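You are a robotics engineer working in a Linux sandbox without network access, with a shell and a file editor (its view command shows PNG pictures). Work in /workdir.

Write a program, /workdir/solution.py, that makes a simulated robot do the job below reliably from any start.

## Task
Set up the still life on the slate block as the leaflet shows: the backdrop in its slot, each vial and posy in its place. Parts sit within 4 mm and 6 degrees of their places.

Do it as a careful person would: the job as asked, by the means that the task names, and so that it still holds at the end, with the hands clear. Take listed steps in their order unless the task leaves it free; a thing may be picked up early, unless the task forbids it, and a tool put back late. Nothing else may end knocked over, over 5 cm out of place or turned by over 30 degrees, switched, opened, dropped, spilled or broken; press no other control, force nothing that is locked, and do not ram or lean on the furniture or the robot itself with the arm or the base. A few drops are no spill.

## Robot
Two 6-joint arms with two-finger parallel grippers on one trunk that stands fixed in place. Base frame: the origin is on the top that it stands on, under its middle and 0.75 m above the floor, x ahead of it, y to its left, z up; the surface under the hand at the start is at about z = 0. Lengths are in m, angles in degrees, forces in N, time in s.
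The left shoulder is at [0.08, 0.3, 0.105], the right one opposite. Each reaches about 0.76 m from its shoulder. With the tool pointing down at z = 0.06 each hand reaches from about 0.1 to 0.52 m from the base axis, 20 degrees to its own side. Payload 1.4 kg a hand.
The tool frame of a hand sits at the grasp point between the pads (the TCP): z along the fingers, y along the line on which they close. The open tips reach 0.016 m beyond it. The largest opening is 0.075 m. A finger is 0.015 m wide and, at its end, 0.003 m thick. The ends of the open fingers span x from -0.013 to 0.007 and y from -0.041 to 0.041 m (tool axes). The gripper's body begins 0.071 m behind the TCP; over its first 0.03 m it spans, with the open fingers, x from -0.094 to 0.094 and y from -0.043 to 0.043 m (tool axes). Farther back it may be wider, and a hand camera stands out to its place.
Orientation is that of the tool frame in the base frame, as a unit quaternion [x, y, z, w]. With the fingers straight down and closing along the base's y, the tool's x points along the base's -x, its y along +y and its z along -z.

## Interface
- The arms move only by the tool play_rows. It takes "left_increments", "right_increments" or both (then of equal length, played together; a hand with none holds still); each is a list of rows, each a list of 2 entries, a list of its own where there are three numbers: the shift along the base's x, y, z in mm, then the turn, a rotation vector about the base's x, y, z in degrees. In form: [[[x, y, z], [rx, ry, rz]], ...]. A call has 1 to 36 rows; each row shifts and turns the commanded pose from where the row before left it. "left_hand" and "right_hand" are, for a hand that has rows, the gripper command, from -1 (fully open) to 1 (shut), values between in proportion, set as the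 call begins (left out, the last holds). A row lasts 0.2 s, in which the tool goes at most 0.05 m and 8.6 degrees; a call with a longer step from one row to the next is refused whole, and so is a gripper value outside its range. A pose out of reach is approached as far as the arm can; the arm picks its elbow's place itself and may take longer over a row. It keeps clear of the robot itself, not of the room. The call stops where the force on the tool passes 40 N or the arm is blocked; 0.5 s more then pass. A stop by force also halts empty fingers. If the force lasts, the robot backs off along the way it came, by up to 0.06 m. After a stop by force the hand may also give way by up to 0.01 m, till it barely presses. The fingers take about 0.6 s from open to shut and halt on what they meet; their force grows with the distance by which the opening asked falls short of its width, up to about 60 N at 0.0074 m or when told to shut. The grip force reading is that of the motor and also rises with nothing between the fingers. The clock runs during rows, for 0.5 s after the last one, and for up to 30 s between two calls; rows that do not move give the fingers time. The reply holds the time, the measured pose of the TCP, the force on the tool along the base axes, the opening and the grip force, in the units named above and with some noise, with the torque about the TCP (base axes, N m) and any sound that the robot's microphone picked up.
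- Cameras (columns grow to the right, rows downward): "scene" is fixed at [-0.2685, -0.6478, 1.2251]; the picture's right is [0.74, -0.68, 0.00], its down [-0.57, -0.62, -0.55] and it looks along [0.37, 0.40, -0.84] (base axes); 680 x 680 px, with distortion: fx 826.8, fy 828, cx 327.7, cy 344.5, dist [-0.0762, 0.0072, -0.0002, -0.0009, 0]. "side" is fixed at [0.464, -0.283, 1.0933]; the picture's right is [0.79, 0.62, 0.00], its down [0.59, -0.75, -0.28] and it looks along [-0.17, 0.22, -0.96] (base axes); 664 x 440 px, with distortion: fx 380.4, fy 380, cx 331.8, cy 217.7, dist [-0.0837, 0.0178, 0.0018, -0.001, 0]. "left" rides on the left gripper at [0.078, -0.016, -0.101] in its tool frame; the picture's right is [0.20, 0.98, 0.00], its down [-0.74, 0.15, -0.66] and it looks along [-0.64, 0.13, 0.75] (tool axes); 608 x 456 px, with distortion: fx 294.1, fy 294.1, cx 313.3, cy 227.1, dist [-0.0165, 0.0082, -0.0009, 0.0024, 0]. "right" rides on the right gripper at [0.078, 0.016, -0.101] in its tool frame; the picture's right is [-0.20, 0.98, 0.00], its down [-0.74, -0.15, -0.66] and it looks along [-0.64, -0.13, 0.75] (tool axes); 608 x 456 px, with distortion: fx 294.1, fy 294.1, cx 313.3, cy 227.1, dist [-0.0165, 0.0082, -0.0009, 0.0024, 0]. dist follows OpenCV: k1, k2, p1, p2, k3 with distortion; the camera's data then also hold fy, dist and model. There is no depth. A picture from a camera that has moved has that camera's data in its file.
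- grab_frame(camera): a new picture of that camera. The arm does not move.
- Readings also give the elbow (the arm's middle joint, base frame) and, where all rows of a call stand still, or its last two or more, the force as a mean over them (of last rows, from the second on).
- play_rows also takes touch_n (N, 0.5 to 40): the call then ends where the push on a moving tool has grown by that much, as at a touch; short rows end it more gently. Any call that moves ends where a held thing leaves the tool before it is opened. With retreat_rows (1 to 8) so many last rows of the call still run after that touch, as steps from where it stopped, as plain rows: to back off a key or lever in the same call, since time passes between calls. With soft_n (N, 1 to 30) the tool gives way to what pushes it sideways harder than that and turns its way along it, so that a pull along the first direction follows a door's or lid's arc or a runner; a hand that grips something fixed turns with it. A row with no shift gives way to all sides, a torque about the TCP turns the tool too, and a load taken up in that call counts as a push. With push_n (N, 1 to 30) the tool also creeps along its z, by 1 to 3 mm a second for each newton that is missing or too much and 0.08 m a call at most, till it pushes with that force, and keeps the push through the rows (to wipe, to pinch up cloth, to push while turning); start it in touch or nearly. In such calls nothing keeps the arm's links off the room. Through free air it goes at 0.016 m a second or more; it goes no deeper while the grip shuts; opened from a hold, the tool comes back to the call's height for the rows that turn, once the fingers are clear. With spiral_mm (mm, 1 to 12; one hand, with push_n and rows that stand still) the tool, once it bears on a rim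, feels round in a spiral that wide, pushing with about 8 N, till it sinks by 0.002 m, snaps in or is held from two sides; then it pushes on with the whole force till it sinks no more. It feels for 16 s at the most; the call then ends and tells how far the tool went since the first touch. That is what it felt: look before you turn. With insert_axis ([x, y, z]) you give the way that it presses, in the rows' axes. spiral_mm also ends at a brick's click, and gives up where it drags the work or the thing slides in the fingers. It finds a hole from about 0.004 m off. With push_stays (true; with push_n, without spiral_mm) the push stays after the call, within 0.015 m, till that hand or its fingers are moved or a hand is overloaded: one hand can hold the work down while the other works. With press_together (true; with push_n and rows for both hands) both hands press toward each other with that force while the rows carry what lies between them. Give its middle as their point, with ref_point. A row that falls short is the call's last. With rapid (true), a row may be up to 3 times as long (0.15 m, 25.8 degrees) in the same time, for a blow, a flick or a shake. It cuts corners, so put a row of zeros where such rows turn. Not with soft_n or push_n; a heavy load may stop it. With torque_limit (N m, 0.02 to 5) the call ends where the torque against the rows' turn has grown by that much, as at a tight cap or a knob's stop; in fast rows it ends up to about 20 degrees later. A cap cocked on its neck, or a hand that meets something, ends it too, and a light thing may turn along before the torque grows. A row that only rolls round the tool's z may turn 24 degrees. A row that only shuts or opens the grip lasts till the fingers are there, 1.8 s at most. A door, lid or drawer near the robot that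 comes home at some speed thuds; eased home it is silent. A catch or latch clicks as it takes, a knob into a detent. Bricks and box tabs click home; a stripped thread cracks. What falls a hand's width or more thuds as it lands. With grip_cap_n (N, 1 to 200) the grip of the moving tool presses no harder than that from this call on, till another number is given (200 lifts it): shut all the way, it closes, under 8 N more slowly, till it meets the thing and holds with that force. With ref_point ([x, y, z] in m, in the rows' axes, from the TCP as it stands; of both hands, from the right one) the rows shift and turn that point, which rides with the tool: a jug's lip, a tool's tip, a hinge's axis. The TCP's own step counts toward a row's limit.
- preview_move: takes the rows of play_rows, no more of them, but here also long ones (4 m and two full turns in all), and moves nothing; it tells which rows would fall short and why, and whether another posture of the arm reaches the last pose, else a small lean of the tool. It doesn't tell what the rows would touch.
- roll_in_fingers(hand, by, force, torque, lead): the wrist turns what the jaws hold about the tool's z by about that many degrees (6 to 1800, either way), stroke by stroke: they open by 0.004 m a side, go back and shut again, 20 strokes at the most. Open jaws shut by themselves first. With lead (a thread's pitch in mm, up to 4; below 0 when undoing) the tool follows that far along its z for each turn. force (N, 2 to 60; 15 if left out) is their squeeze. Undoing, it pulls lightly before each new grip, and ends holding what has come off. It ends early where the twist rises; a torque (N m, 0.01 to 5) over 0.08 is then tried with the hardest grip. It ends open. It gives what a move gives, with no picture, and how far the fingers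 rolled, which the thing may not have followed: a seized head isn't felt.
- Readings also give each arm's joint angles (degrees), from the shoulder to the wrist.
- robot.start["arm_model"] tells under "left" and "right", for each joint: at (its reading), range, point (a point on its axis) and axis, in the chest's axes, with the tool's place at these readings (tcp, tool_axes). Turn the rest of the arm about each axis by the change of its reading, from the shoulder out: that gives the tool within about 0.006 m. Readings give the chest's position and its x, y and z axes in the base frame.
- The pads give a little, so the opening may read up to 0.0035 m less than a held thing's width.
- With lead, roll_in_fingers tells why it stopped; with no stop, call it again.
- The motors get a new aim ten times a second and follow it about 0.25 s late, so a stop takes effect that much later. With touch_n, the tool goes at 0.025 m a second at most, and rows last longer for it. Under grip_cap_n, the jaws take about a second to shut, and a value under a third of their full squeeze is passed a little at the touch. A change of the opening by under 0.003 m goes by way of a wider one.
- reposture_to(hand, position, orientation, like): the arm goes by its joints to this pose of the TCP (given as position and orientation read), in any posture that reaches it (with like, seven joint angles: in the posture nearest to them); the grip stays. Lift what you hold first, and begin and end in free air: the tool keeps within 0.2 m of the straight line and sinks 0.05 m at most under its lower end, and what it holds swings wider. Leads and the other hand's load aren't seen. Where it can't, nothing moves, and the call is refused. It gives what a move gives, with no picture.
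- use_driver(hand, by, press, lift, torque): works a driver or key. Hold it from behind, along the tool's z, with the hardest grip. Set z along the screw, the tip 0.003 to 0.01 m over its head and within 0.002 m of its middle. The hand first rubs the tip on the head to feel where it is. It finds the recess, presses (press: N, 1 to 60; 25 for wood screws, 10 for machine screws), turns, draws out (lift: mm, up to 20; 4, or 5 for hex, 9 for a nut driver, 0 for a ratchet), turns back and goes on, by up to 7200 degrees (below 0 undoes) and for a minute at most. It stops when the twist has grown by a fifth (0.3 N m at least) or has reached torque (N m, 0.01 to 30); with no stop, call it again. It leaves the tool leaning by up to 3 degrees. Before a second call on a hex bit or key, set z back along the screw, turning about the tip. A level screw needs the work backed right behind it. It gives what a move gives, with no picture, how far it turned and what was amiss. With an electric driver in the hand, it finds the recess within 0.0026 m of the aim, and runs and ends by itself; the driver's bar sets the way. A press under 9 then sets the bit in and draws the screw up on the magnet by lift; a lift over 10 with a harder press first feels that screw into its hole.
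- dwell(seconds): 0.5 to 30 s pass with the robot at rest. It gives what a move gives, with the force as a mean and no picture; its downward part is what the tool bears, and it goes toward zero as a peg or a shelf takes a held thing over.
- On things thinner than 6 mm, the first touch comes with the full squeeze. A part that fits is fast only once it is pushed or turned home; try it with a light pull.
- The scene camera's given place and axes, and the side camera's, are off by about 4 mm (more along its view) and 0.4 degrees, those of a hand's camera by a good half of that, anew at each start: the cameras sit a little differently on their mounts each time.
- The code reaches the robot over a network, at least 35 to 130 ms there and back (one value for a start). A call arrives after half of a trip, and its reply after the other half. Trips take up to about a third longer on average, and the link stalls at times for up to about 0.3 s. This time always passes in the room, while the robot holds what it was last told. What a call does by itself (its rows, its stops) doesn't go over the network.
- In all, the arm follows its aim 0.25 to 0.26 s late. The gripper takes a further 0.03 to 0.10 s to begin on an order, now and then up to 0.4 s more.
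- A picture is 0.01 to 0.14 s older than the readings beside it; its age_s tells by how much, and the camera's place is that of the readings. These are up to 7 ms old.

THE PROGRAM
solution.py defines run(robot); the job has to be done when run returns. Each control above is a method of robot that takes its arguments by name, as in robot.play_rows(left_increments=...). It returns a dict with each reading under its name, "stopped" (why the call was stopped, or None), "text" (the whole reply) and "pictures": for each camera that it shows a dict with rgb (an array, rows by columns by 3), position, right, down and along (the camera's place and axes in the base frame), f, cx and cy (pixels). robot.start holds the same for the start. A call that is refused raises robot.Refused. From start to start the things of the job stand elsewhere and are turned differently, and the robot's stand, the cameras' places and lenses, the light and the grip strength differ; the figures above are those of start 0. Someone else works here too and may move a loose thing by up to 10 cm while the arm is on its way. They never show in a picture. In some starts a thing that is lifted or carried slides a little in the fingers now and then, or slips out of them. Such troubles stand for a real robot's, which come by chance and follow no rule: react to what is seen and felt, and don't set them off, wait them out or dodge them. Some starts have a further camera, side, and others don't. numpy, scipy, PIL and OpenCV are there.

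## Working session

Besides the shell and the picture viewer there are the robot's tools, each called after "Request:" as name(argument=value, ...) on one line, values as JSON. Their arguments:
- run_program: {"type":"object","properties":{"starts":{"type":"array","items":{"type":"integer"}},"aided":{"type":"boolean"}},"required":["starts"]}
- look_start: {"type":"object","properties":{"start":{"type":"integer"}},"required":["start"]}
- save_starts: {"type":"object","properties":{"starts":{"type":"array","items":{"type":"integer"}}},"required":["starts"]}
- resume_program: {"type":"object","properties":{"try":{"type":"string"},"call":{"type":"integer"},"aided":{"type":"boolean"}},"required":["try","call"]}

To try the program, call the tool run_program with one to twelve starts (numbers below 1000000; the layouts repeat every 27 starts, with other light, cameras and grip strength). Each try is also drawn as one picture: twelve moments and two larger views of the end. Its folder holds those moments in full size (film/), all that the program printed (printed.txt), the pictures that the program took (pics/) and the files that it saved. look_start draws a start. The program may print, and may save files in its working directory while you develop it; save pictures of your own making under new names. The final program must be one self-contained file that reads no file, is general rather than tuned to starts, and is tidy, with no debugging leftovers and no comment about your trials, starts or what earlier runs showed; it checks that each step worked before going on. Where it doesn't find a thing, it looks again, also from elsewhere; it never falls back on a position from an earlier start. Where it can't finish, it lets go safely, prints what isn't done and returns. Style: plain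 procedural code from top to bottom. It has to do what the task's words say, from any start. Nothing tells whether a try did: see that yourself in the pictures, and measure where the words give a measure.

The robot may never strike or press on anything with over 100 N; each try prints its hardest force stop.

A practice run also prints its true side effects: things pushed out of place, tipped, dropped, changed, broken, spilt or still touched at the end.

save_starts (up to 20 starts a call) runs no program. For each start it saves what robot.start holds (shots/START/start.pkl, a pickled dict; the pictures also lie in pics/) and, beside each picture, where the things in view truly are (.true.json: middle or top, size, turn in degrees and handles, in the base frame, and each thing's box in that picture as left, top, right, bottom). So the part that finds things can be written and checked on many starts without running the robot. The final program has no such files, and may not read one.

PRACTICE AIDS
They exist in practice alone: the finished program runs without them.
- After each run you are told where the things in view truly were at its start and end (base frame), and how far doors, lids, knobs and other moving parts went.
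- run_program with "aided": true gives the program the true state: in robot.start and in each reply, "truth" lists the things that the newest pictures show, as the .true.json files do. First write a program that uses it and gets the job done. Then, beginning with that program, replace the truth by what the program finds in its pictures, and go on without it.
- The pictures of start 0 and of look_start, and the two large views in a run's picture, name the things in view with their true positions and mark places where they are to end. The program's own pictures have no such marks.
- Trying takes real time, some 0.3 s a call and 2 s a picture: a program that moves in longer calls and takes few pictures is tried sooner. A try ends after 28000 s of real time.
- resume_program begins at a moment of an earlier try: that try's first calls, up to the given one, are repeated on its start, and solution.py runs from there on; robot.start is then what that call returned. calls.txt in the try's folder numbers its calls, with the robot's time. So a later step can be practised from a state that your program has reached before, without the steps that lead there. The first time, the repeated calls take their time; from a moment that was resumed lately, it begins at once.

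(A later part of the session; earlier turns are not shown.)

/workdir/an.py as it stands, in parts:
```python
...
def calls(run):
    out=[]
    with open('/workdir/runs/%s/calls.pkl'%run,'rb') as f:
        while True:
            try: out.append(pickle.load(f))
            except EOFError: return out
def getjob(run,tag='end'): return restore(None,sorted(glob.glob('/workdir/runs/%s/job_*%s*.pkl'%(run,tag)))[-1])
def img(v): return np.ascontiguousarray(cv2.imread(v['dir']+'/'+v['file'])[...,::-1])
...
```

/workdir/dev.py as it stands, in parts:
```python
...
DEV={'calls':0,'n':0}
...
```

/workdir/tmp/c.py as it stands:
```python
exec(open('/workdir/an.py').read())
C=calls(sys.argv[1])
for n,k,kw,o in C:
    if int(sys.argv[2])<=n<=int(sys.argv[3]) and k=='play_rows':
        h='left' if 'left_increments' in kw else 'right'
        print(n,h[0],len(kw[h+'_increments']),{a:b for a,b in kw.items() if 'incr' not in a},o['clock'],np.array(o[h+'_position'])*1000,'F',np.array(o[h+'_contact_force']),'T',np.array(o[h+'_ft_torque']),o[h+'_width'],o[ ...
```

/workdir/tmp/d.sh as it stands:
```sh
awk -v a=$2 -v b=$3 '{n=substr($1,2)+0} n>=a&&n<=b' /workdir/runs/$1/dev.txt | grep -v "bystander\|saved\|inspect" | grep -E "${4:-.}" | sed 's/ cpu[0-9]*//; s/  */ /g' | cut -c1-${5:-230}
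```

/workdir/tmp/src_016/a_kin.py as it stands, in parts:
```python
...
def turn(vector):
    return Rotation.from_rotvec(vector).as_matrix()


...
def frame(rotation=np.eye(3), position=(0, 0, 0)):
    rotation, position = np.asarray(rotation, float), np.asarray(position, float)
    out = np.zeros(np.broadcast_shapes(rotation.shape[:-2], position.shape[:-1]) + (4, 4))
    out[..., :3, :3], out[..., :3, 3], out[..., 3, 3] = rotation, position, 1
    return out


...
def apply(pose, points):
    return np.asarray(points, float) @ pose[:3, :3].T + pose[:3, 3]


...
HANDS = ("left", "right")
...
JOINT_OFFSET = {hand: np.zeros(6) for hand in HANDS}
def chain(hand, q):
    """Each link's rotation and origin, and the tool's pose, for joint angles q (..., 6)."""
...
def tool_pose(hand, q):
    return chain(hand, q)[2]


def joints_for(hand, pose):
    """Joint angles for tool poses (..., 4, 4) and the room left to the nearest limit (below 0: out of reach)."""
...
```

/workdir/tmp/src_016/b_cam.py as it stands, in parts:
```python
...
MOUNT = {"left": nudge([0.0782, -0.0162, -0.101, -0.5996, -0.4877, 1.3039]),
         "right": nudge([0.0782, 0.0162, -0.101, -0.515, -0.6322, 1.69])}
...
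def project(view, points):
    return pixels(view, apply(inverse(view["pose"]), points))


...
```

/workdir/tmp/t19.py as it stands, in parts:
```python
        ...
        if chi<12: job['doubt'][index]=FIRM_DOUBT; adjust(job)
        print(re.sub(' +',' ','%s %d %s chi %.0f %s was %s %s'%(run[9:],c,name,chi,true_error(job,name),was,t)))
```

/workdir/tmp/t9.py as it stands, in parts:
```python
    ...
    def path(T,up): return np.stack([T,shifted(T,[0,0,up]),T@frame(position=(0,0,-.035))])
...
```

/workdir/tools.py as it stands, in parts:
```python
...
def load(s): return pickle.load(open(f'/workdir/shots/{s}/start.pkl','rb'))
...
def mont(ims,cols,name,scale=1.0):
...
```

```bash
cd /workdir && sh tmp/d.sh 016_start30 0 55 . 200; cat > tmp/t22.py <<'E'
exec(open('/workdir/an.py').read())
C={k:(kind,kw,o) for k,kind,kw,o in calls('016_start30')}
kind,kw,o=C[169]; p=C[168][2]
print(o['text'][:900]); 
P=frame(Rotation.from_quat(p['right_orientation']).as_matrix(),p['right_position'])
for s,r in kw['right_increments']:
    P=frame(turn(np.radians(r))@P[:3,:3],P[:3,3]+np.array(s)/1000); print(np.degrees(joints_for('right',P)[0]).round(0),P[:3,3])
print(o['right_joint angles'],o['left_joint angles'])
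job=getjob('016_start30'); print(np.degrees(JOINT_OFFSET['right']),np.degrees(JOINT_OFFSET['left']))
E
python tmp/t22.py
```

```text
[20 30s] try block [ 438. -148. 0.] [0. 0. 1.] [1, 1, 1, 1, 1, 1] 872
[20 30s] try board [266. 137. 6.] [-0. -0. 1.] [1, 1, 1, 1, 1, 1, 0, 1, 1, 1, 0, 0] 1030
[20 30s] try blue [291. -60. 0.] [0. 0. 1.] [0, 1, 1, 0, 1, 0, 0, 1, 0, 1, 1, 0] 179
[20 30s] try orange [178. 22. 0.] [0. 0. 1.] [0, 1, 1, 0, 1, 0, 0, 1, 0, 0, 0, 0] 161
[20 30s] try green [ 327. -283. 0.] [0. 0. 1.] [1, -1, 1, 1, -1, 0, 0, 0, 0, 0, 0, -1] 45
[20 30s] try yellow [ 436. -345. 20.] [ 0.44 -0.9 0. ] [1, 1, 1, 1, 1, 0, 0, 0, 0, 1, 1, 1] 477
[20 30s] try teal [ 560. -285. 20.] [ 0.45 -0.89 0. ] [1, 1, 1, 1, 1, 0, 0, 0, 1, 1, 0, 1] 410
[20 30s] try pink [ 498. -319. 20.] [ 0.47 -0.88 0. ] [1, 1, 1, 1, 1, 0, 0, 0, 1, 1, 1, 1] 456
[29 68s] try green [ 319. -287. 0.] [0. 0. 1.] [1, 1, 1, 1, 1, 0, 0, 0, 0, 1, 0, 1, 0, 1, 0, 0, 0] 208
 raise RuntimeError(trouble)
RuntimeError: the right arm was stopped: stopped in row 23 (right hand): the arm was blocked; the commanded pose is now the measured one
clock: 383.2
left_position: [0.2709, 0.2979, 0.297]
left_orientation: [-0.019, 0.907, -0.014, 0.419]
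left_contact_force: [-0.7, -0.2, 0.8]
left_ft_torque: [0.01, -0.01, 0.0]
left_width: 0.0305
left_grasp_force: 0.1
left_joint angles: [-0.8, -35.4, 0.0, 98.0, 67.9, 88.8, 2.1]
left_elbow: [-0.0729, 0.2979, 0.3202]
right_position: [0.266, -0.002, 0.2311]
right_orientation: [-0.652, -0.002, -0.06, 0.756]
right_contact_force: [-0.7, 0.4, 0.6]
right_ft_torque: [-0.01, 0.05, 0.01]
right_width: 0.0304
right_grasp_force: 0.1
right_joint angles: [42.6, -16.3, 0.0, 162.8, -68.3, 47.6, -86.7]
right_elbow: [0.02, -0.337, 0.358]
right joints allow a turn about the tool's z of: [200.0, -30.0]
chest position: [-0.0, -0.0001, 0.1049]
chest axes: [[1.0, 0.0, 0.0], [0.0, 1.0, 0.0], [0.0, 0.0, 1.0]]
stops so far: 1
stopped in row 21 (right hand): the arm was blocked; the commanded pose is now the measured o
[-11.  -8.  45. -27.  68.   5.] [ 0.42 -0.21  0.2 ]
[ -9.  -9.  44. -28.  67.   0.] [ 0.42 -0.2   0.21]
[ -8.  -9.  44. -28.  67.  -5.] [ 0.43 -0.2   0.22]
[ -7.  -9.  43. -29.  67. -10.] [ 0.43 -0.19  0.23]
[ -5. -10.  42. -30.  66. -14.] [ 0.44 -0.19  0.23]
[ -2. -10.  46. -33.  64. -20.] [ 0.43 -0.17  0.22]
[  2. -11.  49. -37.  62. -25.] [ 0.42 -0.15  0.22]
[  6. -12.  51. -40.  60. -30.] [ 0.42 -0.13  0.22]
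[  9. -12.  53. -43.  58. -35.] [ 0.41 -0.11  0.22]
[ 13. -13.  56. -46.  56. -40.] [ 0.4  -0.1   0.21]
[ 17. -13.  58. -49.  54. -46.] [ 0.38 -0.08  0.21]
[ 21. -14.  61. -52.  52. -51.] [ 0.37 -0.06  0.22]
[ 25. -14.  63. -55.  50. -56.] [ 0.35 -0.05  0.22]
[ 29. -15.  65. -58.  48. -62.] [ 0.34 -0.04  0.22]
[ 33. -15.  68. -62.  46. -67.] [ 0.32 -0.03  0.22]
[ 37. -16.  70. -65.  43. -73.] [ 0.3  -0.02  0.22]
[ 41. -16.  73. -68.  41. -79.] [ 0.28 -0.01  0.22]
[ 44. -16.  74. -71.  40. -83.] [ 0.26 -0.    0.23]
[ 45. -16.  75. -71.  39. -84.] [ 0.26 -0.    0.23]
[ 45. -16.  75. -71.  39. -84.] [ 0.26 -0.    0.23]
[ 44. -16.  74. -70.  40. -83.] [ 0.26 -0.    0.22]
[42.6, -16.3, 0.0, 162.8, -68.3, 47.6, -86.7] [-0.8, -35.4, 0.0, 98.0, 67.9, 88.8, 2.1]
[-0.    0.27  0.31  9.53  2.42 -1.72] [ 0.04  0.32 -0.13  1.63  0.31  2.61]
```

```bash
cd /workdir && grep -n -A3 -E "STOPPED|no travel" runs/016_start30/dev.txt | cut -c1-200 | head -20; cat > tmp/t23.py <<'E'
exec(open('/workdir/an.py').read())
for f in sorted(glob.glob('/workdir/runs/01[3-9]*/job_*cal.pkl')+glob.glob('/workdir/runs/0[2-9]*/job_*cal.pkl')):
    job,a,b,c=pickle.load(open(f,'rb')); print(f[14:-8],*[np.degrees(b[h]).round(1) for h in HANDS])
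E
python tmp/t23.py
```

```text
39:[169 383s cpu74] STOPPED stopped in row 21 (right hand): the arm was blocked; the commanded pose is now the measured one
40-[188 428s cpu94] saved cal MB 265
41-[188 428s cpu94]   bystander leaflet 0.66 [0.69] [-0.4  1.5 -0.8]
42-[188 428s cpu94]   bystander rest 0.38 [0.5] [ 0.3 -0.  -0.2]
--
238:[663 1393s cpu225] STOPPED stopped in row 23 (right hand): the arm was blocked; the commanded pose is now the measured one
239:[663 1393s cpu225] no travel ution.py", line 1085, in check
240-    raise RuntimeError(trouble)
241-RuntimeError: the right arm was stopped: stopped in row 23 (right hand): the arm was blocked; the commanded pose is now the measured one
242-
013_start0/job_061 [ 0.1  0.7  0.3  3.4 -0.7  0.7] [ 0.1 -0.4 -0.1  1.4 -0.1  2.6]
013_start10/job_060 [-0.5  0.7 -0.2  0.3  1.8 -3. ] [ 0.1 -0.1  0.4  1.9 -1.4 -0.9]
013_start11/job_060 [ 0.1  0.3  0.4  0.8 -0.3 -2.4] [ 0.4 -0.3  0.4  0.5 -2.2 -2.4]
013_start13/job_060 [0.  0.  0.7 1.  0.4 3.2] [-0.  -0.2  0.2 -3.3 -0.2  3.8]
013_start14/job_060 [ 0.1 -0.1 -0.2  0.6 -1.7 -2.3] [-0.  -0.1  0.4  0.9 -0.8 -2.1]
013_start2/job_058 [ 0.2  0.5  0.1  2.8 -1.3 -0.3] [ 0.4  0.   0.3  1.1 -1.7  1.6]
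013_start4/job_059 [-0.2  0.1 -0.1 -1.8  0.9 -0.4] [-0.2  0.1  0.2  0.2  1.8 -1.8]
013_start6/job_060 [ 0.  -0.1 -0.1  0.2  0.6  0.2] [ 0.3  0.   0.3 -2.4 -0.8  0.4]
013_start9/job_064 [-0.2  0.   0.4 -1.   0.9 -2.3] [ 0.3 -0.4 -0.3 -3.1 -1.5 -1.7]
014_start0/job_062 [ 0.1  0.5  0.5  3.4 -0.7  0.8] [ 0.1 -0.2 -0.1  1.5 -0.2  2.8]
014_start1/job_060 [-0.2  0.2  0.   0.9  1.7  0.8] [-0.2  0.  -0.1 -1.1  1.6  0.8]
014_start11/job_061 [-0.   0.1  0.5  0.8 -0.3 -2.4] [ 0.4 -0.1  0.3  0.5 -2.1 -2.5]
014_start14/job_061 [ 0.1 -0.  -0.2  0.6 -1.7 -2.3] [-0.1 -0.1  0.3  1.1 -0.8 -2. ]
014_start26/job_059 [-0.3  0.3  0.1  1.8  1.5 -0.5] [ 0.2  0.1 -0.2  2.3 -1.4  1. ]
014_start4/job_059 [-0.1  0.  -0.  -1.8  0.8 -0.4] [-0.3 -0.1  0.1  0.2  1.8 -1.8]
014_start6/job_059 [-0.1  0.1 -0.2  0.4  0.6  0.2] [ 0.2  0.   0.3 -2.5 -0.8  0.3]
016_start28/job_061 [-0.3  0.2 -0.1  1.   1.7  0.7] [-0.3 -0.2 -0.2 -1.1  1.6  0.5]
016_start30/job_188 [-0.   0.2  0.1  1.4  0.4  2.4] [ 0.2  0.3  1.   9.2  2.4 -1.6]
016_start31/job_059 [-0.2 -0.1  0.1 -1.8  0.9 -0.5] [-0.3  0.2  0.1  0.4  1.8 -1.8]
016_start33/job_062 [-0.1 -0.1 -0.   0.1  0.6  0.2] [ 0.2  0.2  0.4 -2.5 -0.8  0.5]
016_start34/job_058 [-0.3  0.5  0.1 -1.4  1.7  2.4] [-0.2  0.5  0.3  2.7  0.6 -0.8]
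016_start35/job_064 [ 0.  -0.7  0.5 -0.1 -0.3 -0.8] [-0.2  0.5 -0.  -1.7  1.7 -0.3]
016_start51/job_104 [ 0.3  0.7  0.2 -0.9 -1.6  1.5] [ 0.1  0.2  0.6 -1.9 -0.3 -0.1]
016_start52/job_061 [-0.2  0.6 -0.2 -0.  -0.9 -0.8] [-0.3  0.4  0.5  0.5  0.9 -0. ]
017_start34/job_101 [-0.2  0.8 -0.  -1.2  1.7  2.4] [-0.1  0.1  0.4  2.9  0.7 -0.7]
017_start35/job_062 [ 0.1 -0.5  0.6 -0.2 -0.3 -0.8] [-0.2  0.3 -0.  -1.6  1.7 -0.3]
018_start55/job_059 [-0.4  0.2  0.   0.9  1.7  0.7] [-0.4 -0.3 -0.  -1.5  1.7  0.4]
018_start58/job_064 [-0.2  0.2 -0.  -1.9  0.9 -0.4] [-0.3  0.   0.2  0.3  1.8 -1.9]
018_start60/job_098 [-0.2 -0.1 -0.1  0.2  0.6  0.5] [ 0.1 -0.   0.4 -2.6 -0.7  0.8]
018_start61/job_058 [-0.1  0.7 -0.1 -1.2  1.6  1.9] [-0.2  0.2  0.7  2.4  0.7 -0.9]
018_start62/job_064 [ 0.1 -0.3  0.6 -0.3 -0.4 -0.4] [-0.2  0.2  0.3 -1.8  1.7 -0.5]
018_start79/job_072 [-0.1  0.4  0.  -0.2 -0.9 -0.7] [-0.3  0.5  0.7  0.2  0.9 -0.2]
```

```bash
cd /workdir && cat > tmp/t22.py <<'E'
exec(open('/workdir/an.py').read())
P=None; h='right'; out=[]
for k,kind,kw,o in calls('016_start30'):
    if h+'_position' not in o: continue
    M=frame(Rotation.from_quat(o[h+'_orientation']).as_matrix(),o[h+'_position'])
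    if P is None: P=M
    for s,r in kw.get(h+'_increments',[]): P=frame(turn(np.radians(r))@P[:3,:3],P[:3,3]+np.array(s)/1000)
    if h+'_increments' in kw:
        a,b=np.degrees(joints_for(h,P)[0]),np.degrees(joints_for(h,M)[0])
        if abs(a-b).max()>2.2 or o['stopped'] or k in(168,662): print(k,a.round(0),(b-a).round(1),(1000*(M-P)[:3,3]).round(1),o[h+'_contact_force'],o[h+'_ft_torque'],bool(o['stopped']))
        if o['stopped'] or 'out of reach' in o['text']: P=M
E
python tmp/t22.py | head -40
```

```text
48 [ 87. -38.  74. -10. -80. -77.] [ 0.4  0.7 -1.9  3.3  0.1  3.4] [-0.8  4.1  2.6] [-0.2, 2.1, 1.7] [0.0, 0.02, 0.02] False
104 [ 12. -27.  37.  36. -12. -46.] [-0.5 -0.5  0.6  1.   1.3  2.4] [-6.4  1.1 -6. ] [-1.4, -2.2, -0.6] [0.05, 0.05, 0.05] False
105 [  80.   -2.   50.   13.  -78. -110.] [ 0.1  1.1 -1.1  2.8  0.3 13.1] [-1.2 -6.5 -4.9] [-5.5, 3.5, -0.7] [0.61, -0.02, -0.13] False
137 [  87.   -6.    0.   77.  -37. -113.] [-0.3  0.3 -0.4 -0.2  0.5  4.7] [ 1.3 -1.8 -0.3] [-1.7, 2.3, 1.4] [0.21, 0.08, -0.21] False
168 [-11.  -9.  45. -27.  67.   8.] [-0.4  0.9  0.8  1.1  0.6  1.9] [ -3.8  -0.7 -11.4] [-0.9, -1.2, -0.9] [0.03, 0.07, 0.06] False
169 [ 43. -16.  72. -68.  42. -87.] [-0.3  0.   0.5  0.1  0.4  0.6] [-0.1 -1.2 -4.8] [-0.7, 0.4, 0.6] [-0.01, 0.05, 0.01] True
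199 [ 47.  27. -40.  73.  56. -65.] [-0.  -0.4  0.5 -3.2  0.1 -0. ] [5.6 6.1 5.2] [0.2, -0.3, -0.1] [0.1, -0.14, -0.02] False
200 [ 47.  27. -40.  73.  56. -65.] [-0.1  0.3 -0.7 -3.3  0.1 -0.3] [8.7 8.6 7.3] [1.4, 0.7, 0.6] [0.17, -0.13, -0.01] False
201 [ 47.  27. -39.  73.  56. -65.] [ 0.  -0.2  0.5 -3.6 -0.   0. ] [6.6 7.4 4.4] [-1.7, -1.1, -1.7] [0.09, -0.1, 0.0] False
290 [-4. 19. 22. 61. 43. 60.] [ 0.2  0.1 -0.7 -1.7  2.4 -0.2] [9.  4.2 6. ] [3.6, 2.1, 0.1] [0.11, -0.15, -0.01] False
330 [-4. 22. 13. 55. 46. 77.] [ 0.1 -0.5 -0.6 -2.   2.6 -0.3] [ 7.8  3.7 11.9] [1.2, 3.0, 0.9] [0.16, -0.16, 0.01] False
353 [  43.  -29.   72.   21.  -46. -111.] [ 0.1  0.3 -0.4  0.5 -0.1  8.4] [-3.5 -4.7 -1.1] [-1.5, 2.7, 0.5] [0.32, -0.13, -0.28] False
354 [  44.  -29.   72.   21.  -46. -111.] [-0.  -0.  -0.2  0.2  0.1  8.3] [-3.3 -4.8 -1.2] [-1.6, 2.9, -0.9] [0.34, -0.17, -0.31] False
355 [  44.  -29.   72.   21.  -46. -112.] [ 0.1 -0.2  0.1  0.6  0.  10. ] [-5.4 -6.8 -2.3] [-3.0, 4.8, 0.4] [0.38, -0.12, -0.36] False
356 [  43.  -29.   72.   20.  -46. -112.] [-0.1  0.  -0.   0.1 -0.1  9.6] [-4.  -6.8 -1.5] [-3.5, 1.1, 0.1] [0.37, -0.16, -0.36] False
357 [  43.  -29.   72.   21.  -45. -112.] [-0.3 -0.1  0.1  0.3 -0.2  9.6] [-4.7 -8.2 -2. ] [-2.3, 2.8, -1.0] [0.39, -0.23, -0.36] False
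358 [  43.  -29.   72.   21.  -45. -112.] [-0.  -0.   0.   0.4 -0.1  9.9] [-5.  -7.4 -2.3] [-2.4, 3.1, -0.3] [0.39, -0.17, -0.33] False
359 [  43.  -29.   72.   21.  -45. -112.] [ 0.1  0.2  0.1  0.1 -0.2 10. ] [-4.7 -6.8 -2.5] [-2.7, 1.9, -0.1] [0.41, -0.17, -0.38] False
373 [  2.  19.  24.  19.  41. 111.] [-0.2 -0.5 -0.6 -3.1 -0.4  0. ] [11.7 -1.9 11. ] [1.2, 0.1, 0.4] [0.03, -0.1, 0.02] False
539 [-20.  45. -49.  73.  24.  47.] [ 0.1  1.3  1.2 -3.8  0.1  0.1] [ 11.5  -2.7 -14. ] [-0.1, -0.3, -1.8] [-0.09, -0.17, -0.01] False
543 [-23.  51. -46.  73.  12.  41.] [ 0.1 -0.5  1.6 -3.7  0.3  0.1] [ 9.5 -2.3 -1.3] [-1.7, 0.8, -0.7] [-0.03, -0.16, 0.0] False
547 [-23.  51. -46.  73.  12.  41.] [-0.1 -0.4 -0.9 -3.8  0.  -0.5] [16.7 -8.5 10. ] [2.5, -0.3, 1.5] [-0.11, -0.19, -0.02] False
548 [-23.  52. -46.  74.  12.  41.] [-0.   0.5 -0.5 -5.2 -0.3 -0.5] [ 19.8 -10.1  -0.7] [1.9, -2.0, 0.3] [-0.14, -0.26, 0.03] False
549 [-23.  51. -46.  74.  12.  42.] [-0.1  0.9 -0.9 -5.3 -0.4 -0.3] [ 21.5 -11.4  -2. ] [1.9, -0.1, -0.1] [-0.15, -0.28, 0.0] False
550 [-23.  51. -46.  74.  12.  41.] [ 0.   0.4 -1.5 -5.9 -0.3 -0.2] [ 26.  -11.7   6. ] [-1.1, 0.7, -1.3] [-0.2, -0.32, 0.02] False
558 [-23.  53. -48.  72.  12.  42.] [ 0.1  0.8 -0.8 -4.  -0.3 -0. ] [16.9 -6.6 -1. ] [2.9, -1.6, -0.7] [-0.08, -0.23, 0.01] False
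663 [ 21. -16. -15.  -8. -10.   4.] [ 0.1  0.3 -0.9 -0.6  0.5 -1. ] [-2.8  0.3  6.5] [0.1, 0.2, -0.1] [0.0, 0.02, -0.04] True
669 [-12.  32.  13.   9.  76.  13.] [-0.1 -0.9  1.8 -3.5 -0.5  2.2] [-0.3 -0.8  0.1] [-0.8, 0.7, 0.7] [-0.05, -0.02, -0.02] False
```

```bash
cd /workdir && cat > tmp/t24.py <<'E'
exec(open('/workdir/an.py').read())
A=[]
for d in sorted(glob.glob('/workdir/runs/01[3-9]*')+glob.glob('/workdir/runs/0[2-9]*')):
    if not os.path.exists(d+'/calls.pkl'): continue
    C=calls(os.path.basename(d)); f=glob.glob(d+'/job_*cal.pkl')
    if not f: continue
    off=pickle.load(open(f[0],'rb'))[2]
    for h in HANDS:
        P=None
        for k,kind,kw,o in C:
            if h+'_position' not in o: continue
            M=frame(Rotation.from_quat(o[h+'_orientation']).as_matrix(),o[h+'_position'])
            if P is None: P=M
            for s,r in kw.get(h+'_increments',[]): P=frame(turn(np.radians(r))@P[:3,:3],P[:3,3]+np.array(s)/1000)
            if h+'_increments' in kw:
                if o['stopped'] or 'out of reach' in o['text']: P=M; continue
                a,b=np.degrees(joints_for(h,P)[0]+off[h]),np.degrees(joints_for(h,M)[0]+off[h])
                A.append((d[14:],h,k,b,b-a,np.linalg.norm(o[h+'_ft_torque']),o[h+'_width']))
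pickle.dump(A,open('/workdir/tmp/dev24.pkl','wb'))
last=None
for r,h,k,b,e,t,w in A:
    if abs(e[3:]).max()>3.2 and w>.023 and (r,k//6)!=last and r>sys.argv[1]: print(r,h[0],k,b.round(0),e.round(1),round(t,2)); last=(r,k//6)
im=np.full((500,1000,3),255,np.uint8)
for r,h,k,b,e,t,w in sorted(A,key=lambda a:abs(a[4][3:]).max()):
    bad=abs(e[5])>3.2; o=abs(e[3:]).max()>3.2 and w>.023
    cv2.circle(im,(int(250+500*(h=='right')+2*b[5]),int(250-2.6*b[4])),2+bad+o,(0,0,255) if bad else (255,0,0) if o else (0,170,0),-1)
cv2.imwrite('/workdir/tmp/m.png',im)
E
python tmp/t24.py 0 | head -50
```

```text
013_start0 l 1 [ -0. -24.  -5.  84.  -1.   1.] [-178.7  -24.8   41.3  223.2    1.6  179.1] 0.06
013_start0 l 8 [-34. -25.  -4.  84.  -1. -96.] [  75.1  -44.9   71.5  254.9  -35.8 -257.6] 0.04
013_start0 l 21 [-36.   3.  13. -13. -19.  26.] [ 5.6 10.3 -1.2 32.   9.5 12.2] 0.08
013_start0 l 24 [-82. -33.  63. -29.  71. -66.] [  28.1  -61.    89.8  129.4   32.2 -160.5] 0.05
013_start0 l 31 [ 19. -43.  47.  63. -45. 106.] [ -60.2  -31.7   35.  -110.2  -20.8  249.8] 0.03
013_start0 l 37 [-60.   7.  15.  17.  -2.  31.] [11.4 26.6 -8.1 18.   7.9  5.7] 0.01
013_start0 l 70 [-75.  -6.  29.  12.  10.  -2.] [ 30.3  14.2  -2.7  32.9 -28.7 -16. ] 0.06
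013_start0 l 147 [ -0. -36.   9.  69.   0.   1.] [-179.1  -25.4   27.3  212.8    3.   179.1] 0.06
013_start0 l 160 [-18.  26.   2.  31. -62. 101.] [ -1.5 -17.8  36.2 193.9  14.4 212.8] 0.06
013_start0 l 195 [ -0. -35.   7.  69.  -0.   0.] [-179.1  -24.5   25.8  213.4    2.5  178.4] 0.01
013_start0 l 205 [-33.  31.   6.  -6. -59.  50.] [  4.6   7.1 -11.4  89.6   4.8  75. ] 0.04
013_start0 l 246 [ -0. -35.   8.  69.  -0.   0.] [-179.3  -24.6   26.4  213.     2.6  178.4] 0.05
013_start0 l 256 [-28.  19.  14.  19. -55.  93.] [ -0.5 -15.5  32.1 183.2  29.5 198.3] 0.05
013_start0 l 291 [ -0. -35.   8.  69.   0.   0.] [-179.4  -24.8   26.1  213.6    2.8  178.3] 0.04
013_start0 l 300 [-34.  27.   1.   7. -58.  91.] [  2.  -36.8  77.1 129.4  26.9 167.6] 0.09
013_start0 l 319 [ -1. -35.   8.  69.   0.   0.] [-179.8  -25.    26.4  213.     3.2  178.2] 0.07
013_start10 l 1 [ -1. -24.  -6.  80.   2.  -3.] [-178.   -22.3   35.6  225.5    1.5  179.4] 0.03
013_start10 l 8 [ -35.  -24.   -5.   80.    2. -101.] [  74.1  -45.    71.9  254.3  -35.2 -258.7] 0.05
013_start10 l 21 [-44. -21.  42.  -7.  41.   6.] [ 26.   22.6  -7.5  40.3  -4.2 -45.8] 0.03
013_start10 l 24 [-81.   8.   4.  80.  65.  99.] [ 11.4 -21.9  80.9 -72.3  42.7  17.3] 0.0
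013_start10 l 31 [ 42. -43.  69.  37. -62. -57.] [ 205.1  -19.6   56.3 -122.1  -69.  -147. ] 0.04
013_start10 l 37 [-82.  26. -13.  81.  49. -92.] [ 29.4 -33.7  63.6 247.  -14.3  83.1] 0.06
013_start10 l 69 [-62.  -6.  45. -18.   5.  -0.] [ 28.2  18.5  -7.2  32.8 -23.9 -12.8] 0.08
013_start10 l 165 [ -1. -35.   8.  69.   1.   0.] [-173.5  -25.3   25.8  220.3    2.4  181.2] 0.05
013_start10 l 174 [-22.  18.  12.  24. -58.  87.] [ -1.1  -9.5  11.5 185.3  18.5 185.9] 0.05
013_start10 l 210 [ -0. -35.   8.  69.  -0.  -0.] [-173.4  -25.4   25.8  220.2    1.7  181. ] 0.03
013_start10 l 220 [-95. -27.   9. -13.  -5.  10.] [ 21.4 -40.5  55.6  23.    1.5 -14.4] 0.07
013_start11 l 1 [ -1. -25.  -5.  81.  -0.  -2.] [-179.1  -23.    36.6  225.8    1.   179.1] 0.04
013_start11 l 8 [ -34.  -25.   -4.   81.   -0. -100.] [  75.2  -45.    71.7  254.9  -35.3 -257.9] 0.04
013_start11 l 21 [-37. -10.  20.   7.  -8.   3.] [ 19.7  20.9  -8.8  29.1 -14.1  -4.1] 0.08
013_start11 l 24 [-72. -33.  24.  77.  48. 111.] [ 21.7 -41.9 100.1 -78.3  35.8  29.1] 0.02
013_start11 l 30 [ 29. -38.  60.  30. -64. 102.] [ -37.4  -32.7   34.8 -137.6  -27.8  226.9] 0.03
013_start11 l 36 [-46.  12.  25.   4. -29.  53.] [  1.5  26.3 -11.9  26.9  27.2  27.5] 0.03
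013_start11 l 70 [ -0. -35.   7.  69.   0.   0.] [-175.2  -24.8   25.6  219.9    3.8  179.6] 0.09
013_start11 l 74 [-46. -30.  -5.  65. -35.  35.] [ 57.8   3.3  14.2  25.9 -40.4  14.6] 0.06
013_start11 l 214 [-34.   5.   5.  19. -53.  25.] [ 10.6  21.8 -18.6  58.   -8.7  45.7] 0.03
013_start11 l 217 [ 13.  20.  27.  67. -40. -56.] [ 21.3  41.   25.1 -41.4 -35.   29.4] 0.04
013_start11 l 254 [-76.  38.  -7.  51.  43. 101.] [  4.3  -6.9  68.6 -71.1  39.9   7.2] 0.04
013_start11 l 258 [ -0. -35.   8.  70.   0.   0.] [-175.2  -24.9   25.6  220.     3.9  179.8] 0.03
013_start11 l 268 [-37.  -3.  51. -17. -44. 104.] [   0.    -4.7   56.9 -109.    33.2  -54.3] 0.1
013_start11 l 303 [ -1. -35.   8.  69.   1.   0.] [-175.7  -24.6   26.   219.3    4.3  179.5] 0.06
013_start11 l 312 [-88.   3.  46. -14.  33.  53.] [ 10.5  30.    9.6 -18.2  24.9  -5.4] 0.02
013_start11 l 347 [ -1. -35.   8.  69.   1.  -0.] [-175.6  -24.8   25.7  219.7    4.5  179.3] 0.03
013_start13 l 1 [  0. -25.  -4.  81.   1.   3.] [-178.3  -22.8   36.2  224.7    2.   179.2] 0.03
013_start13 l 8 [-35. -25.  -5.  82.   1. -95.] [  74.1  -45.    70.9  254.7  -34.9 -258.5] 0.02
013_start13 l 21 [-42. -17.  35.  13.   3.  11.] [ 27.7  31.2  -7.   18.4 -20.4  -8.6] 0.06
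013_start13 l 24 [-58. -16.  16.  71.  43. 105.] [  3.5 -26.3  91.6 -72.9  39.5   5.6] 0.08
013_start13 l 30 [-101.  -25.   39.   84.   43.  -79.] [ 53.6 -37.6  44.3 -81.2   2.5  79.7] 0.06
013_start13 l 36 [-64. -20.  43.  11. -22. -19.] [ 54.1  13.    5.1  23.4 -72.8   0.9] 0.06
013_start13 l 61 [  0. -35.   8.  69.  -0.   0.] [ 176.8  -24.6   25.4  218.2   -1.7 -181.4] 0.04Traceback (most recent call last):
  File "/workdir/tmp/t24.py", line 22, in <module>
    if abs(e[3:]).max()>3.2 and w>.023 and (r,k//6)!=last and r>sys.argv[1]: print(r,h[0],k,b.round(0),e.round(1),round(t,2)); last=(r,k//6)
                                                                             ~~~~~^^^^^^^^^^^^^^^^^^^^^^^^^^^^^^^^^^^^^^^^^^^
BrokenPipeError: [Errno 32] Broken pipe
```

View /workdir/tmp/m.png

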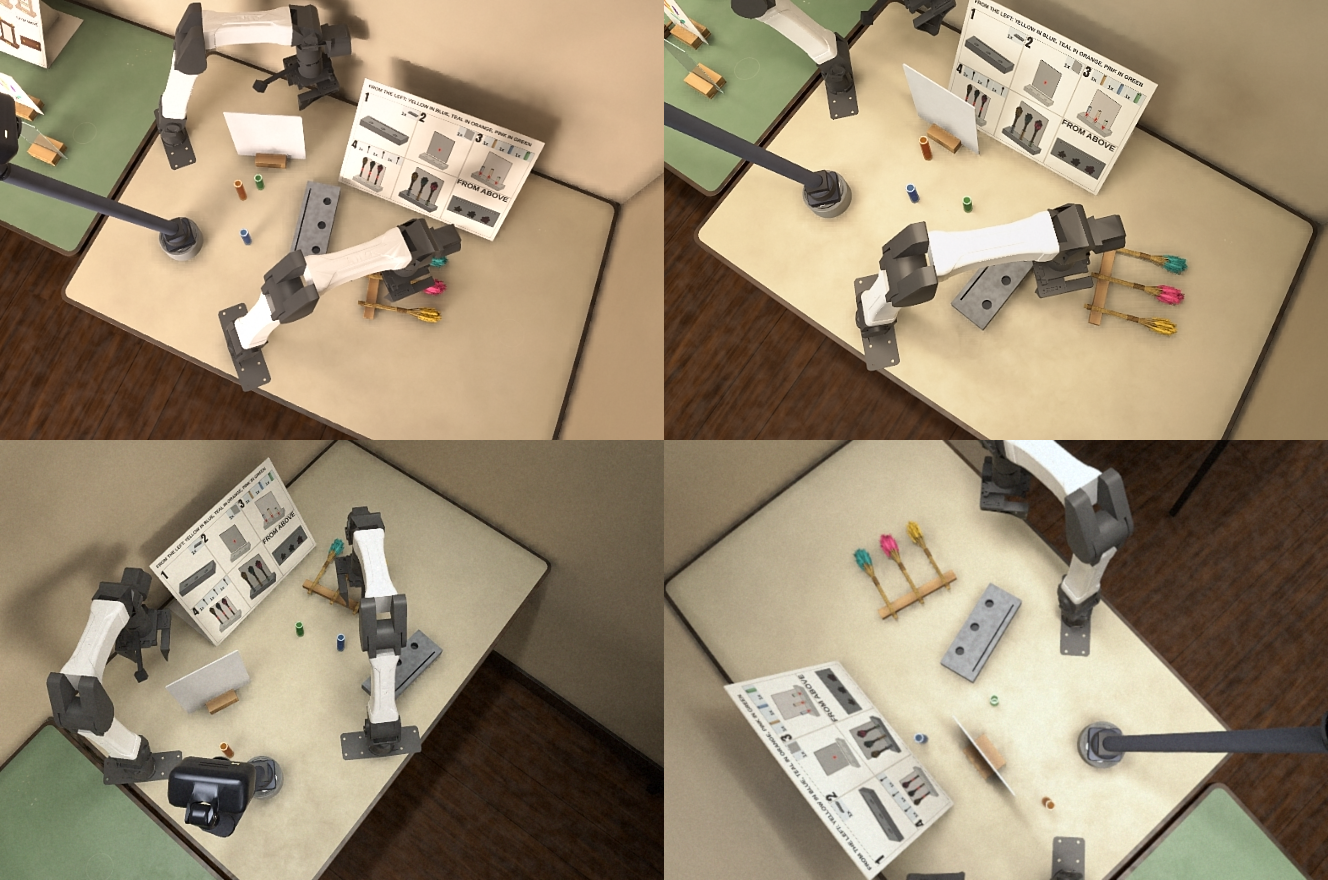

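```bash
cd /workdir && sed -i 's/if P is None: P=M$/if P is None: P=M; continue/' tmp/t24.py && python tmp/t24.py 0 > tmp/o.txt; wc -l tmp/o.txt; head -50 tmp/o.txt
```

```text
23 tmp/o.txt
013_start2 l 183 [-52.  12.  35. -22.  -3.   0.] [ 0.1 -0.4 -0.7 -3.6 -0.8  0.1] 0.02
013_start2 l 186 [-52.  12.  35. -22.  -3.   0.] [-0.1 -0.6 -1.4 -5.  -1.4 -0.6] 0.12
014_start0 l 236 [-24.  35.  20. -31. -78. 111.] [ 0.1  0.1 -1.1  3.4 -0.2  2.1] 0.04
014_start26 l 529 [ 44. -23.  36.  45. -40. -39.] [ 1.6 -1.4 -1.5 -8.4  5.2  7.2] 1.25
014_start6 r 691 [-22.  -6.  21.  57.  20. -13.] [ 1.   1.7 -2.8  3.3 -0.9  0.3] 0.02
014_start6 r 710 [ -9.  29. -20.  32.  -9.  14.] [ 0.2  2.1 -5.9  5.4  0.4 -0.1] 0.08
014_start6 r 714 [ -9.  32.  -9.  35. -11.  16.] [ 0.   2.  -4.4  5.1  0.4  0.2] 0.03
014_start6 r 720 [ -9.  32.  -9.  34. -12.  16.] [ 0.1  1.7 -4.2  5.   0.3  0.3] 0.05
014_start6 r 726 [-10.  38. -12.  30. -11.  15.] [ 0.1  1.9 -4.7  5.3  0.3  0.3] 0.02
014_start6 r 747 [-30.  -7.  36.  26.   5.  -5.] [ 1.2  1.6 -3.2  4.1 -1.7  0.7] 0.05
016_start30 r 48 [ 88. -37.  73.   3. -77. -75.] [ 0.4  0.7 -1.9  3.3  0.1  3.4] 0.03
016_start30 r 105 [ 80.  -0.  50.  25. -75. -98.] [ 0.1  1.1 -1.1  2.8  0.3 13.1] 0.62
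016_start30 r 137 [  87.   -5.    1.   86.  -34. -110.] [-0.3  0.3 -0.4 -0.2  0.5  4.7] 0.31
016_start30 r 200 [ 47.  28. -39.  79.  58. -67.] [-0.1  0.3 -0.7 -3.3  0.1 -0.3] 0.21
016_start30 r 353 [  44.  -28.   73.   31.  -43. -104.] [ 0.1  0.3 -0.4  0.5 -0.1  8.4] 0.44
016_start30 r 354 [  44.  -29.   73.   30.  -43. -104.] [-0.  -0.  -0.2  0.2  0.1  8.3] 0.49
016_start30 r 539 [-20.  47. -47.  79.  27.  45.] [ 0.1  1.3  1.2 -3.8  0.1  0.1] 0.19
016_start30 r 543 [-23.  51. -44.  78.  15.  40.] [ 0.1 -0.5  1.6 -3.7  0.3  0.1] 0.16
016_start30 r 547 [-23.  51. -46.  78.  15.  39.] [-0.1 -0.4 -0.9 -3.8  0.  -0.5] 0.22
016_start30 r 669 [-12.  32.  16.  15.  77.  14.] [-0.1 -0.9  1.8 -3.5 -0.5  2.2] 0.06
016_start31 r 336 [  9.  11.  48. -45.  84. -13.] [-0.1  0.6  0.8 -3.2 -0.3  2.5] 0.03
016_start35 r 396 [ 80. -16.  52.  78. -71. 111.] [-0.2 -0.3  0.3 -1.2 -0.4 -6.5] 0.29
018_start60 l 23 [-112.  -48.   49.   77.   62.   69.] [ 1.6 -2.   0.5 -1.9 -1.3  3.7] 0.07
```

View /workdir/tmp/m.png

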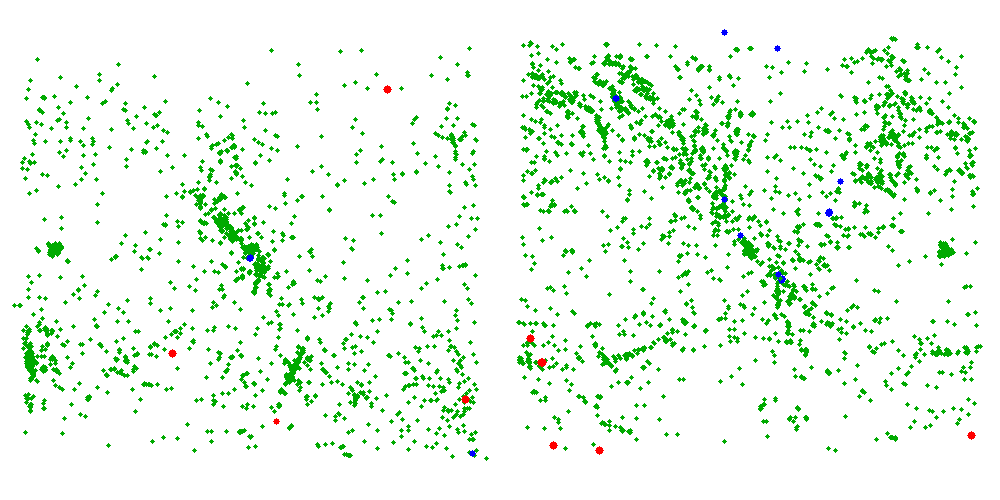

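```bash
cd /workdir && cat > tmp/pic.py <<'E'
# pic.py RUN:call:hand ... -> crops of the next fixed views round the tool
exec(open('/workdir/an.py').read())
ims=[]
for a in sys.argv[1:]:
    run,k,h=a.split(':'); k=int(k); job=getjob(run)
    for cam in ('scene','side'):
        v=min((v for v in DEV['views'] if v['name']==cam),key=lambda v:abs(v['call']-k-.6))
        q=v['robot'][0][h]; c=project(v,apply(tool_pose(h,q),(0,0,-.1))); r=.2*v['f'][0]/np.linalg.norm(v['pose'][:3,3]-tool_pose(h,q)[:3,3]); s=200/r
        im=cv2.warpAffine(img(v),np.array([[s,0,200-s*c[0]],[0,s,200-s*c[1]]]),(400,400),flags=cv2.INTER_CUBIC)
        cv2.putText(im,'%s %d %s'%(run[-2:],v['call'],np.degrees(q).round().astype(int)),(2,12),0,.42,(255,255,0),1); ims.append(im)
mont(ims,4,'m.png')
E
python tmp/pic.py 016_start30:106:right 016_start30:138:right 016_start30:352:right 016_start35:397:right; python tmp/c.py 016_start30 345 364 | cut -c1-150;  python tmp/c.py 016_start35 393 400 | cut -c1-150
```

```text
348 r 9 {} 768.8 [ 268.2 -248.3   95.5] F [ 0.2 -0.9 -1.4] T [0.   0.08 0.01] 0.0422 0.1 ['stops so far: 1']
352 r 17 {} 774.4 [ 271.8 -245.3  101.7] F [ 0.1 -0.6 -1.5] T [ 0.05 -0.03 -0.02] 0.0422 0.2 ['stops so far: 1']
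353 r 9 {} 776.8 [ 301.6 -276.1   75. ] F [-1.5  2.7  0.5] T [ 0.32 -0.13 -0.28] 0.0422 0.1 ['stops so far: 1']
354 r 13 {} 779.9 [ 301.8 -275.6   74.7] F [-1.6  2.9 -0.9] T [ 0.34 -0.17 -0.31] 0.0422 0.2 ['stops so far: 1']
355 r 13 {} 783.1 [ 300.2 -276.6   73.2] F [-3.   4.8  0.4] T [ 0.38 -0.12 -0.36] 0.0422 0.0 ['stops so far: 1']
356 r 13 {} 786.3 [ 302.3 -276.2   74.2] F [-3.5  1.1  0.1] T [ 0.37 -0.16 -0.36] 0.0422 0.0 ['stops so far: 1']
357 r 13 {} 789.5 [ 301.4 -277.4   73.5] F [-2.3  2.8 -1. ] T [ 0.39 -0.23 -0.36] 0.0422 0.1 ['stops so far: 1']
358 r 1 {'right_hand': 0.33333333333333326} 790.5 [ 301.1 -276.6   73.2] F [-2.4  3.1 -0.3] T [ 0.39 -0.17 -0.33] 0.0253 0.1 ['stops so far: 1']
359 r 4 {'right_hand': 1.0, 'grip_cap_n': 200} 792.1 [ 301.4 -276.    73. ] F [-2.7  1.9 -0.1] T [ 0.41 -0.17 -0.38] 0.0186 50.7 ['stops so far: 1']
360 r 9 {} 794.4 [ 300.8 -276.7  102.2] F [ 0.5 -0.1 -1. ] T [ 0.07 -0.03 -0.1 ] 0.0186 51.5 ['stops so far: 1']
361 r 26 {} 800.4 [ 368.7 -279.5   92.7] F [-2.5  1.  -2. ] T [-0.07 -0.06  0.05] 0.0186 51.3 ['stops so far: 1']
362 r 25 {} 806.0 [ 486.2 -251.7  144.1] F [0.4 0.6 0. ] T [-0.01 -0.03  0.04] 0.0185 50.8 ['stops so far: 1']
393 r 13 {} 792.6 [ 259.6 -216.4   94.1] F [ 0.1  1.  -0.6] T [ 0.   -0.05 -0.01] 0.006 11.0 []
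394 r 5 {'right_hand': 0.6266666666666667} 794.4 [ 259.7 -217.2   94.8] F [-1.   1.3  0.3] T [ 0.    0.03 -0.04] 0.0139 0.0 []
395 r 2 {'right_hand': 0.36} 795.7 [ 260.  -216.1   95.7] F [-0.1  1.1  0.3] T [-0.01  0.03 -0.01] 0.0239 0.1 []
396 r 7 {} 797.8 [ 225.6 -204.3  110.3] F [ 2.3 -1.6  0.6] T [-0.27  0.04  0.1 ] 0.0239 0.0 []
```

View /workdir/tmp/m.png

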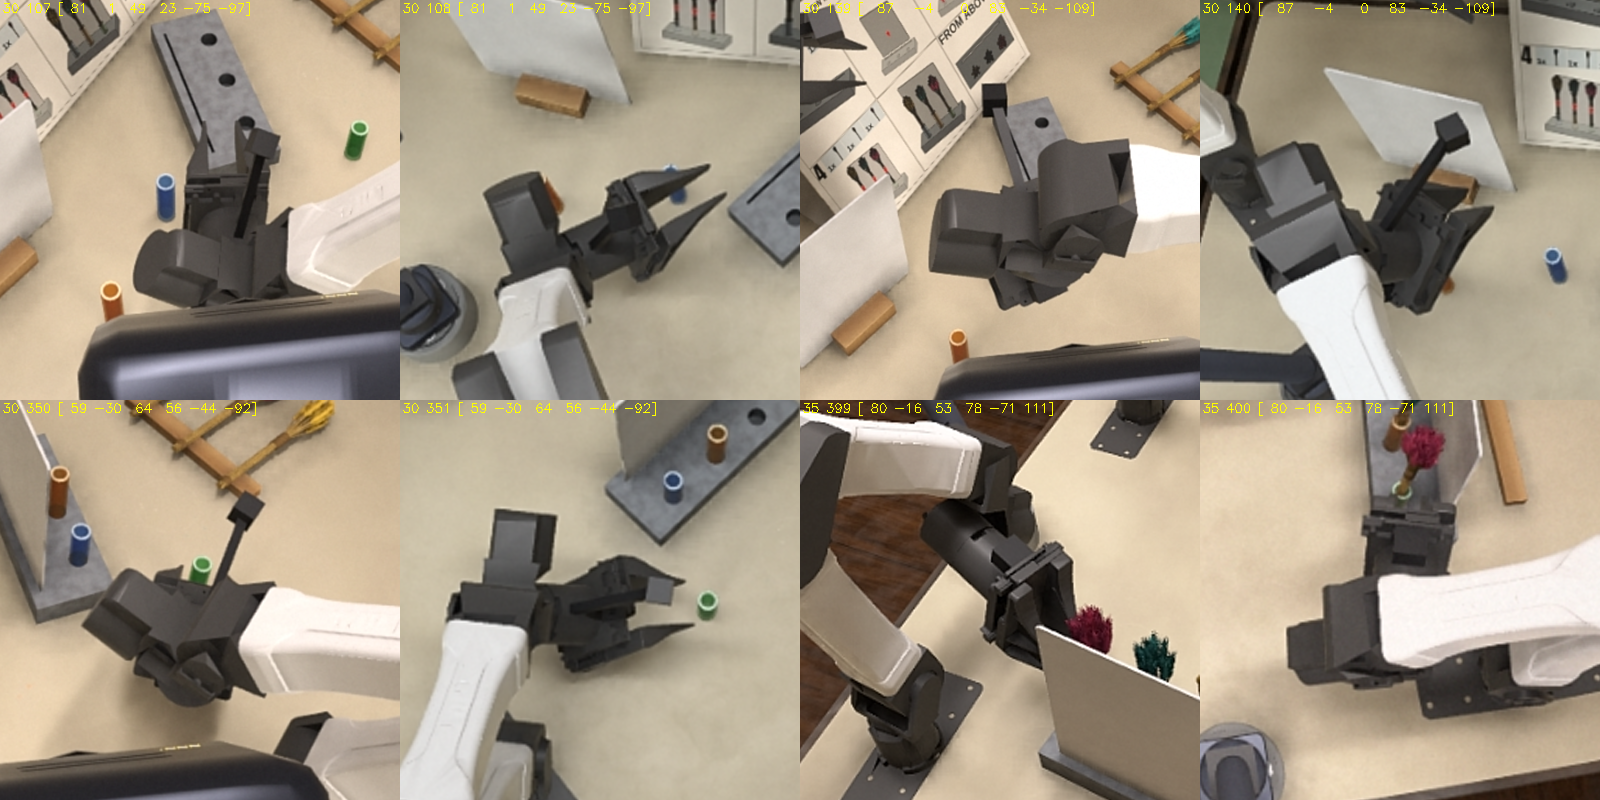

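```bash
cd /workdir && cat > tmp/t25.py <<'E'
exec(open('/workdir/an.py').read())
A=pickle.load(open('/workdir/tmp/dev24.pkl','rb')); rows=[]
for h in HANDS:
    B=[a for a in A if a[1]==h]; q=np.radians([a[3] for a in B]); R,P,T=chain(h,q)
    cam=apply(MOUNT[h],(0,0,-.007)); pts=np.linspace((-.044,0,-.125),cam,8)
    W=pts@np.swapaxes(T[:,:3,:3],1,2)+T[:,None,:3,3]
    L=np.einsum('nki,nij->nkj',W-P[3][:,None],R[2])   # forearm frame about J4
    d=np.linalg.norm(np.c_[np.maximum(L[...,0],0).ravel(),L[...,1].ravel(),L[...,2].ravel()],axis=1).reshape(len(q),-1)
    for a,dd,l in zip(B,d,L): rows.append((dd.min(),dd.argmin(),l[dd.argmin()],a))
rows.sort(key=lambda r:r[0]); last=set(); n=0
for d,k,l,a in rows:
    key=(a[0],a[2]//8)
    if key in last or (n>24 and abs(a[4][5])<3.2) or d>.12: continue
    last.add(key); n+=1; print('%.0f'%(d*1000),k,(l*1000).round(),a[0],a[1][0],a[2],a[3].round(),a[4][3:].round(1),round(a[5],2))
E
python tmp/t25.py
```

```text
64 4 [ -9.  62. -15.] 014_start6 r 673 [-36.   3.  36.  70.  81.  72.] [ 0.3 -0.4 -0.3] 0.02
67 3 [ 20.  60. -23.] 014_start6 r 682 [-34.   3.  43.  50.  78.  83.] [ 0.6 -0.  -1.3] 0.06
68 3 [31. 60.  8.] 018_start61 r 48 [ 20. -13.  72.  -3.  78.  89.] [-0.4 -0.5  0.3] 0.02
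69 3 [34. 59. -7.] 013_start2 r 48 [34. 12. 53. -9. 78. 69.] [0.1 0.1 0.4] 0.04
69 3 [ 18.  60. -29.] 014_start0 l 24 [-88.  26.   2.  78.  77. 110.] [ 1.5 -1.  -0.6] 0.04
69 3 [ 32. -61.  -7.] 014_start6 r 43 [117. -53.  61.   4. -76. -92.] [0.5 0.6 0.9] 0.03
70 3 [10. 60. 34.] 016_start33 r 56 [-31.  49.   9. -53.  77.  95.] [-0.7 -0.4  0.2] 0.02
70 3 [-6. 61. 35.] 018_start55 r 48 [ 19.   8.  78. -82.  76.  94.] [-0.2  0.1 -0.3] 0.07
70 3 [ 31. -62. -14.] 016_start30 r 105 [ 80.  -0.  50.  25. -75. -98.] [ 2.8  0.3 13.1] 0.62
70 3 [35. 60. 12.] 013_start6 r 49 [ 17.  -0.  64. -41.  77.  67.] [0.1 0.2 0.1] 0.05
71 4 [-20.  66. -24.] 016_start33 r 625 [-52.  -5.  45.  78.  77.  63.] [-0.8 -0.   0.2] 0.02
71 4 [-24.  67. -24.] 016_start33 r 645 [-52.  -6.  41.  83.  76.  61.] [-0.4  0.5 -0.5] 0.07
71 3 [ -5. -61. -36.] 018_start79 l 53 [-35. -14.  12.  81. -75. -71.] [-0.1  1.8  1. ] 0.09
71 3 [31. 61. 20.] 018_start58 r 52 [-16.  -3.  78. -52.  76.  69.] [ 0.3 -0.7  0.6] 0.04
72 3 [  6.  62. -35.] 013_start11 l 224 [-77.   3. -58.  77.  74.  95.] [-1.8 -0.2  0.4] 0.08
72 3 [ -5.  62. -37.] 016_start30 r 630 [ -6.  38. -11.  81.  75.  71.] [ 0.3 -0.4 -0.3] 0.02
72 3 [ -4.  62. -37.] 016_start30 r 632 [-6. 38. -9. 80. 75. 71.] [ 0.5 -0.1 -0.1] 0.02
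72 3 [ 34. -59. -23.] 016_start30 r 48 [ 88. -37.  73.   3. -77. -75.] [3.3 0.1 3.4] 0.03
72 4 [-21. -68. -25.] 016_start35 r 329 [ 67. -11.  21.  81. -75. -78.] [-3.4  0.6 -0.2] 0.17
73 3 [ -3.  60. -41.] 016_start33 r 623 [-53.   3.  51.  66.  76.  62.] [-0.8 -0.2  1. ] 0.06
73 3 [ -1.  59. -42.] 016_start33 r 658 [-53.   9.  53.  60.  77.  59.] [ 2.1  2.1 -0.3] 0.09
73 3 [ 8. 62. 37.] 014_start1 r 50 [ 18.   4.  72. -58.  74.  96.] [ 1.1  0.1 -0.7] 0.01
73 3 [ 10.  63. -35.] 016_start30 r 644 [-5. 40. -2. 65. 73. 76.] [ 0.2 -0.1 -0.1] 0.05
74 3 [  3.  63. -39.] 016_start33 r 651 [-51.  -9.  48.  68.  73.  70.] [ 0.9  0.3 -0.9] 0.03
74 3 [29. 60. 33.] 018_start60 r 86 [-27.  11.  76. -79.  76.  58.] [ 1.1 -0.2 -0.4] 0.06
89 3 [-13.  66. -59.] 018_start60 l 23 [-112.  -48.   49.   77.   62.   69.] [-1.9 -1.3  3.7] 0.07
96 0 [ 18. -39. -85.] 016_start35 r 396 [ 80. -16.  52.  78. -71. 111.] [-1.2 -0.4 -6.5] 0.29
98 0 [ 18. -38. -89.] 014_start26 l 615 [ -1.   3. -20.  78. -66.  13.] [ 4.7 -0.9  4.3] 0.05
102 2 [ 73. -58. -39.] 016_start30 r 353 [  44.  -28.   73.   31.  -43. -104.] [ 0.5 -0.1  8.4] 0.44
102 0 [  1. -35. -96.] 014_start26 l 531 [ 20.  26.   8.  89. -58. 108.] [ 7.4 -0.6 12. ] 0.03
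108 1 [  11.  -39. -100.] 016_start30 r 137 [  87.   -5.    1.   86.  -34. -110.] [-0.2  0.5  4.7] 0.31
```

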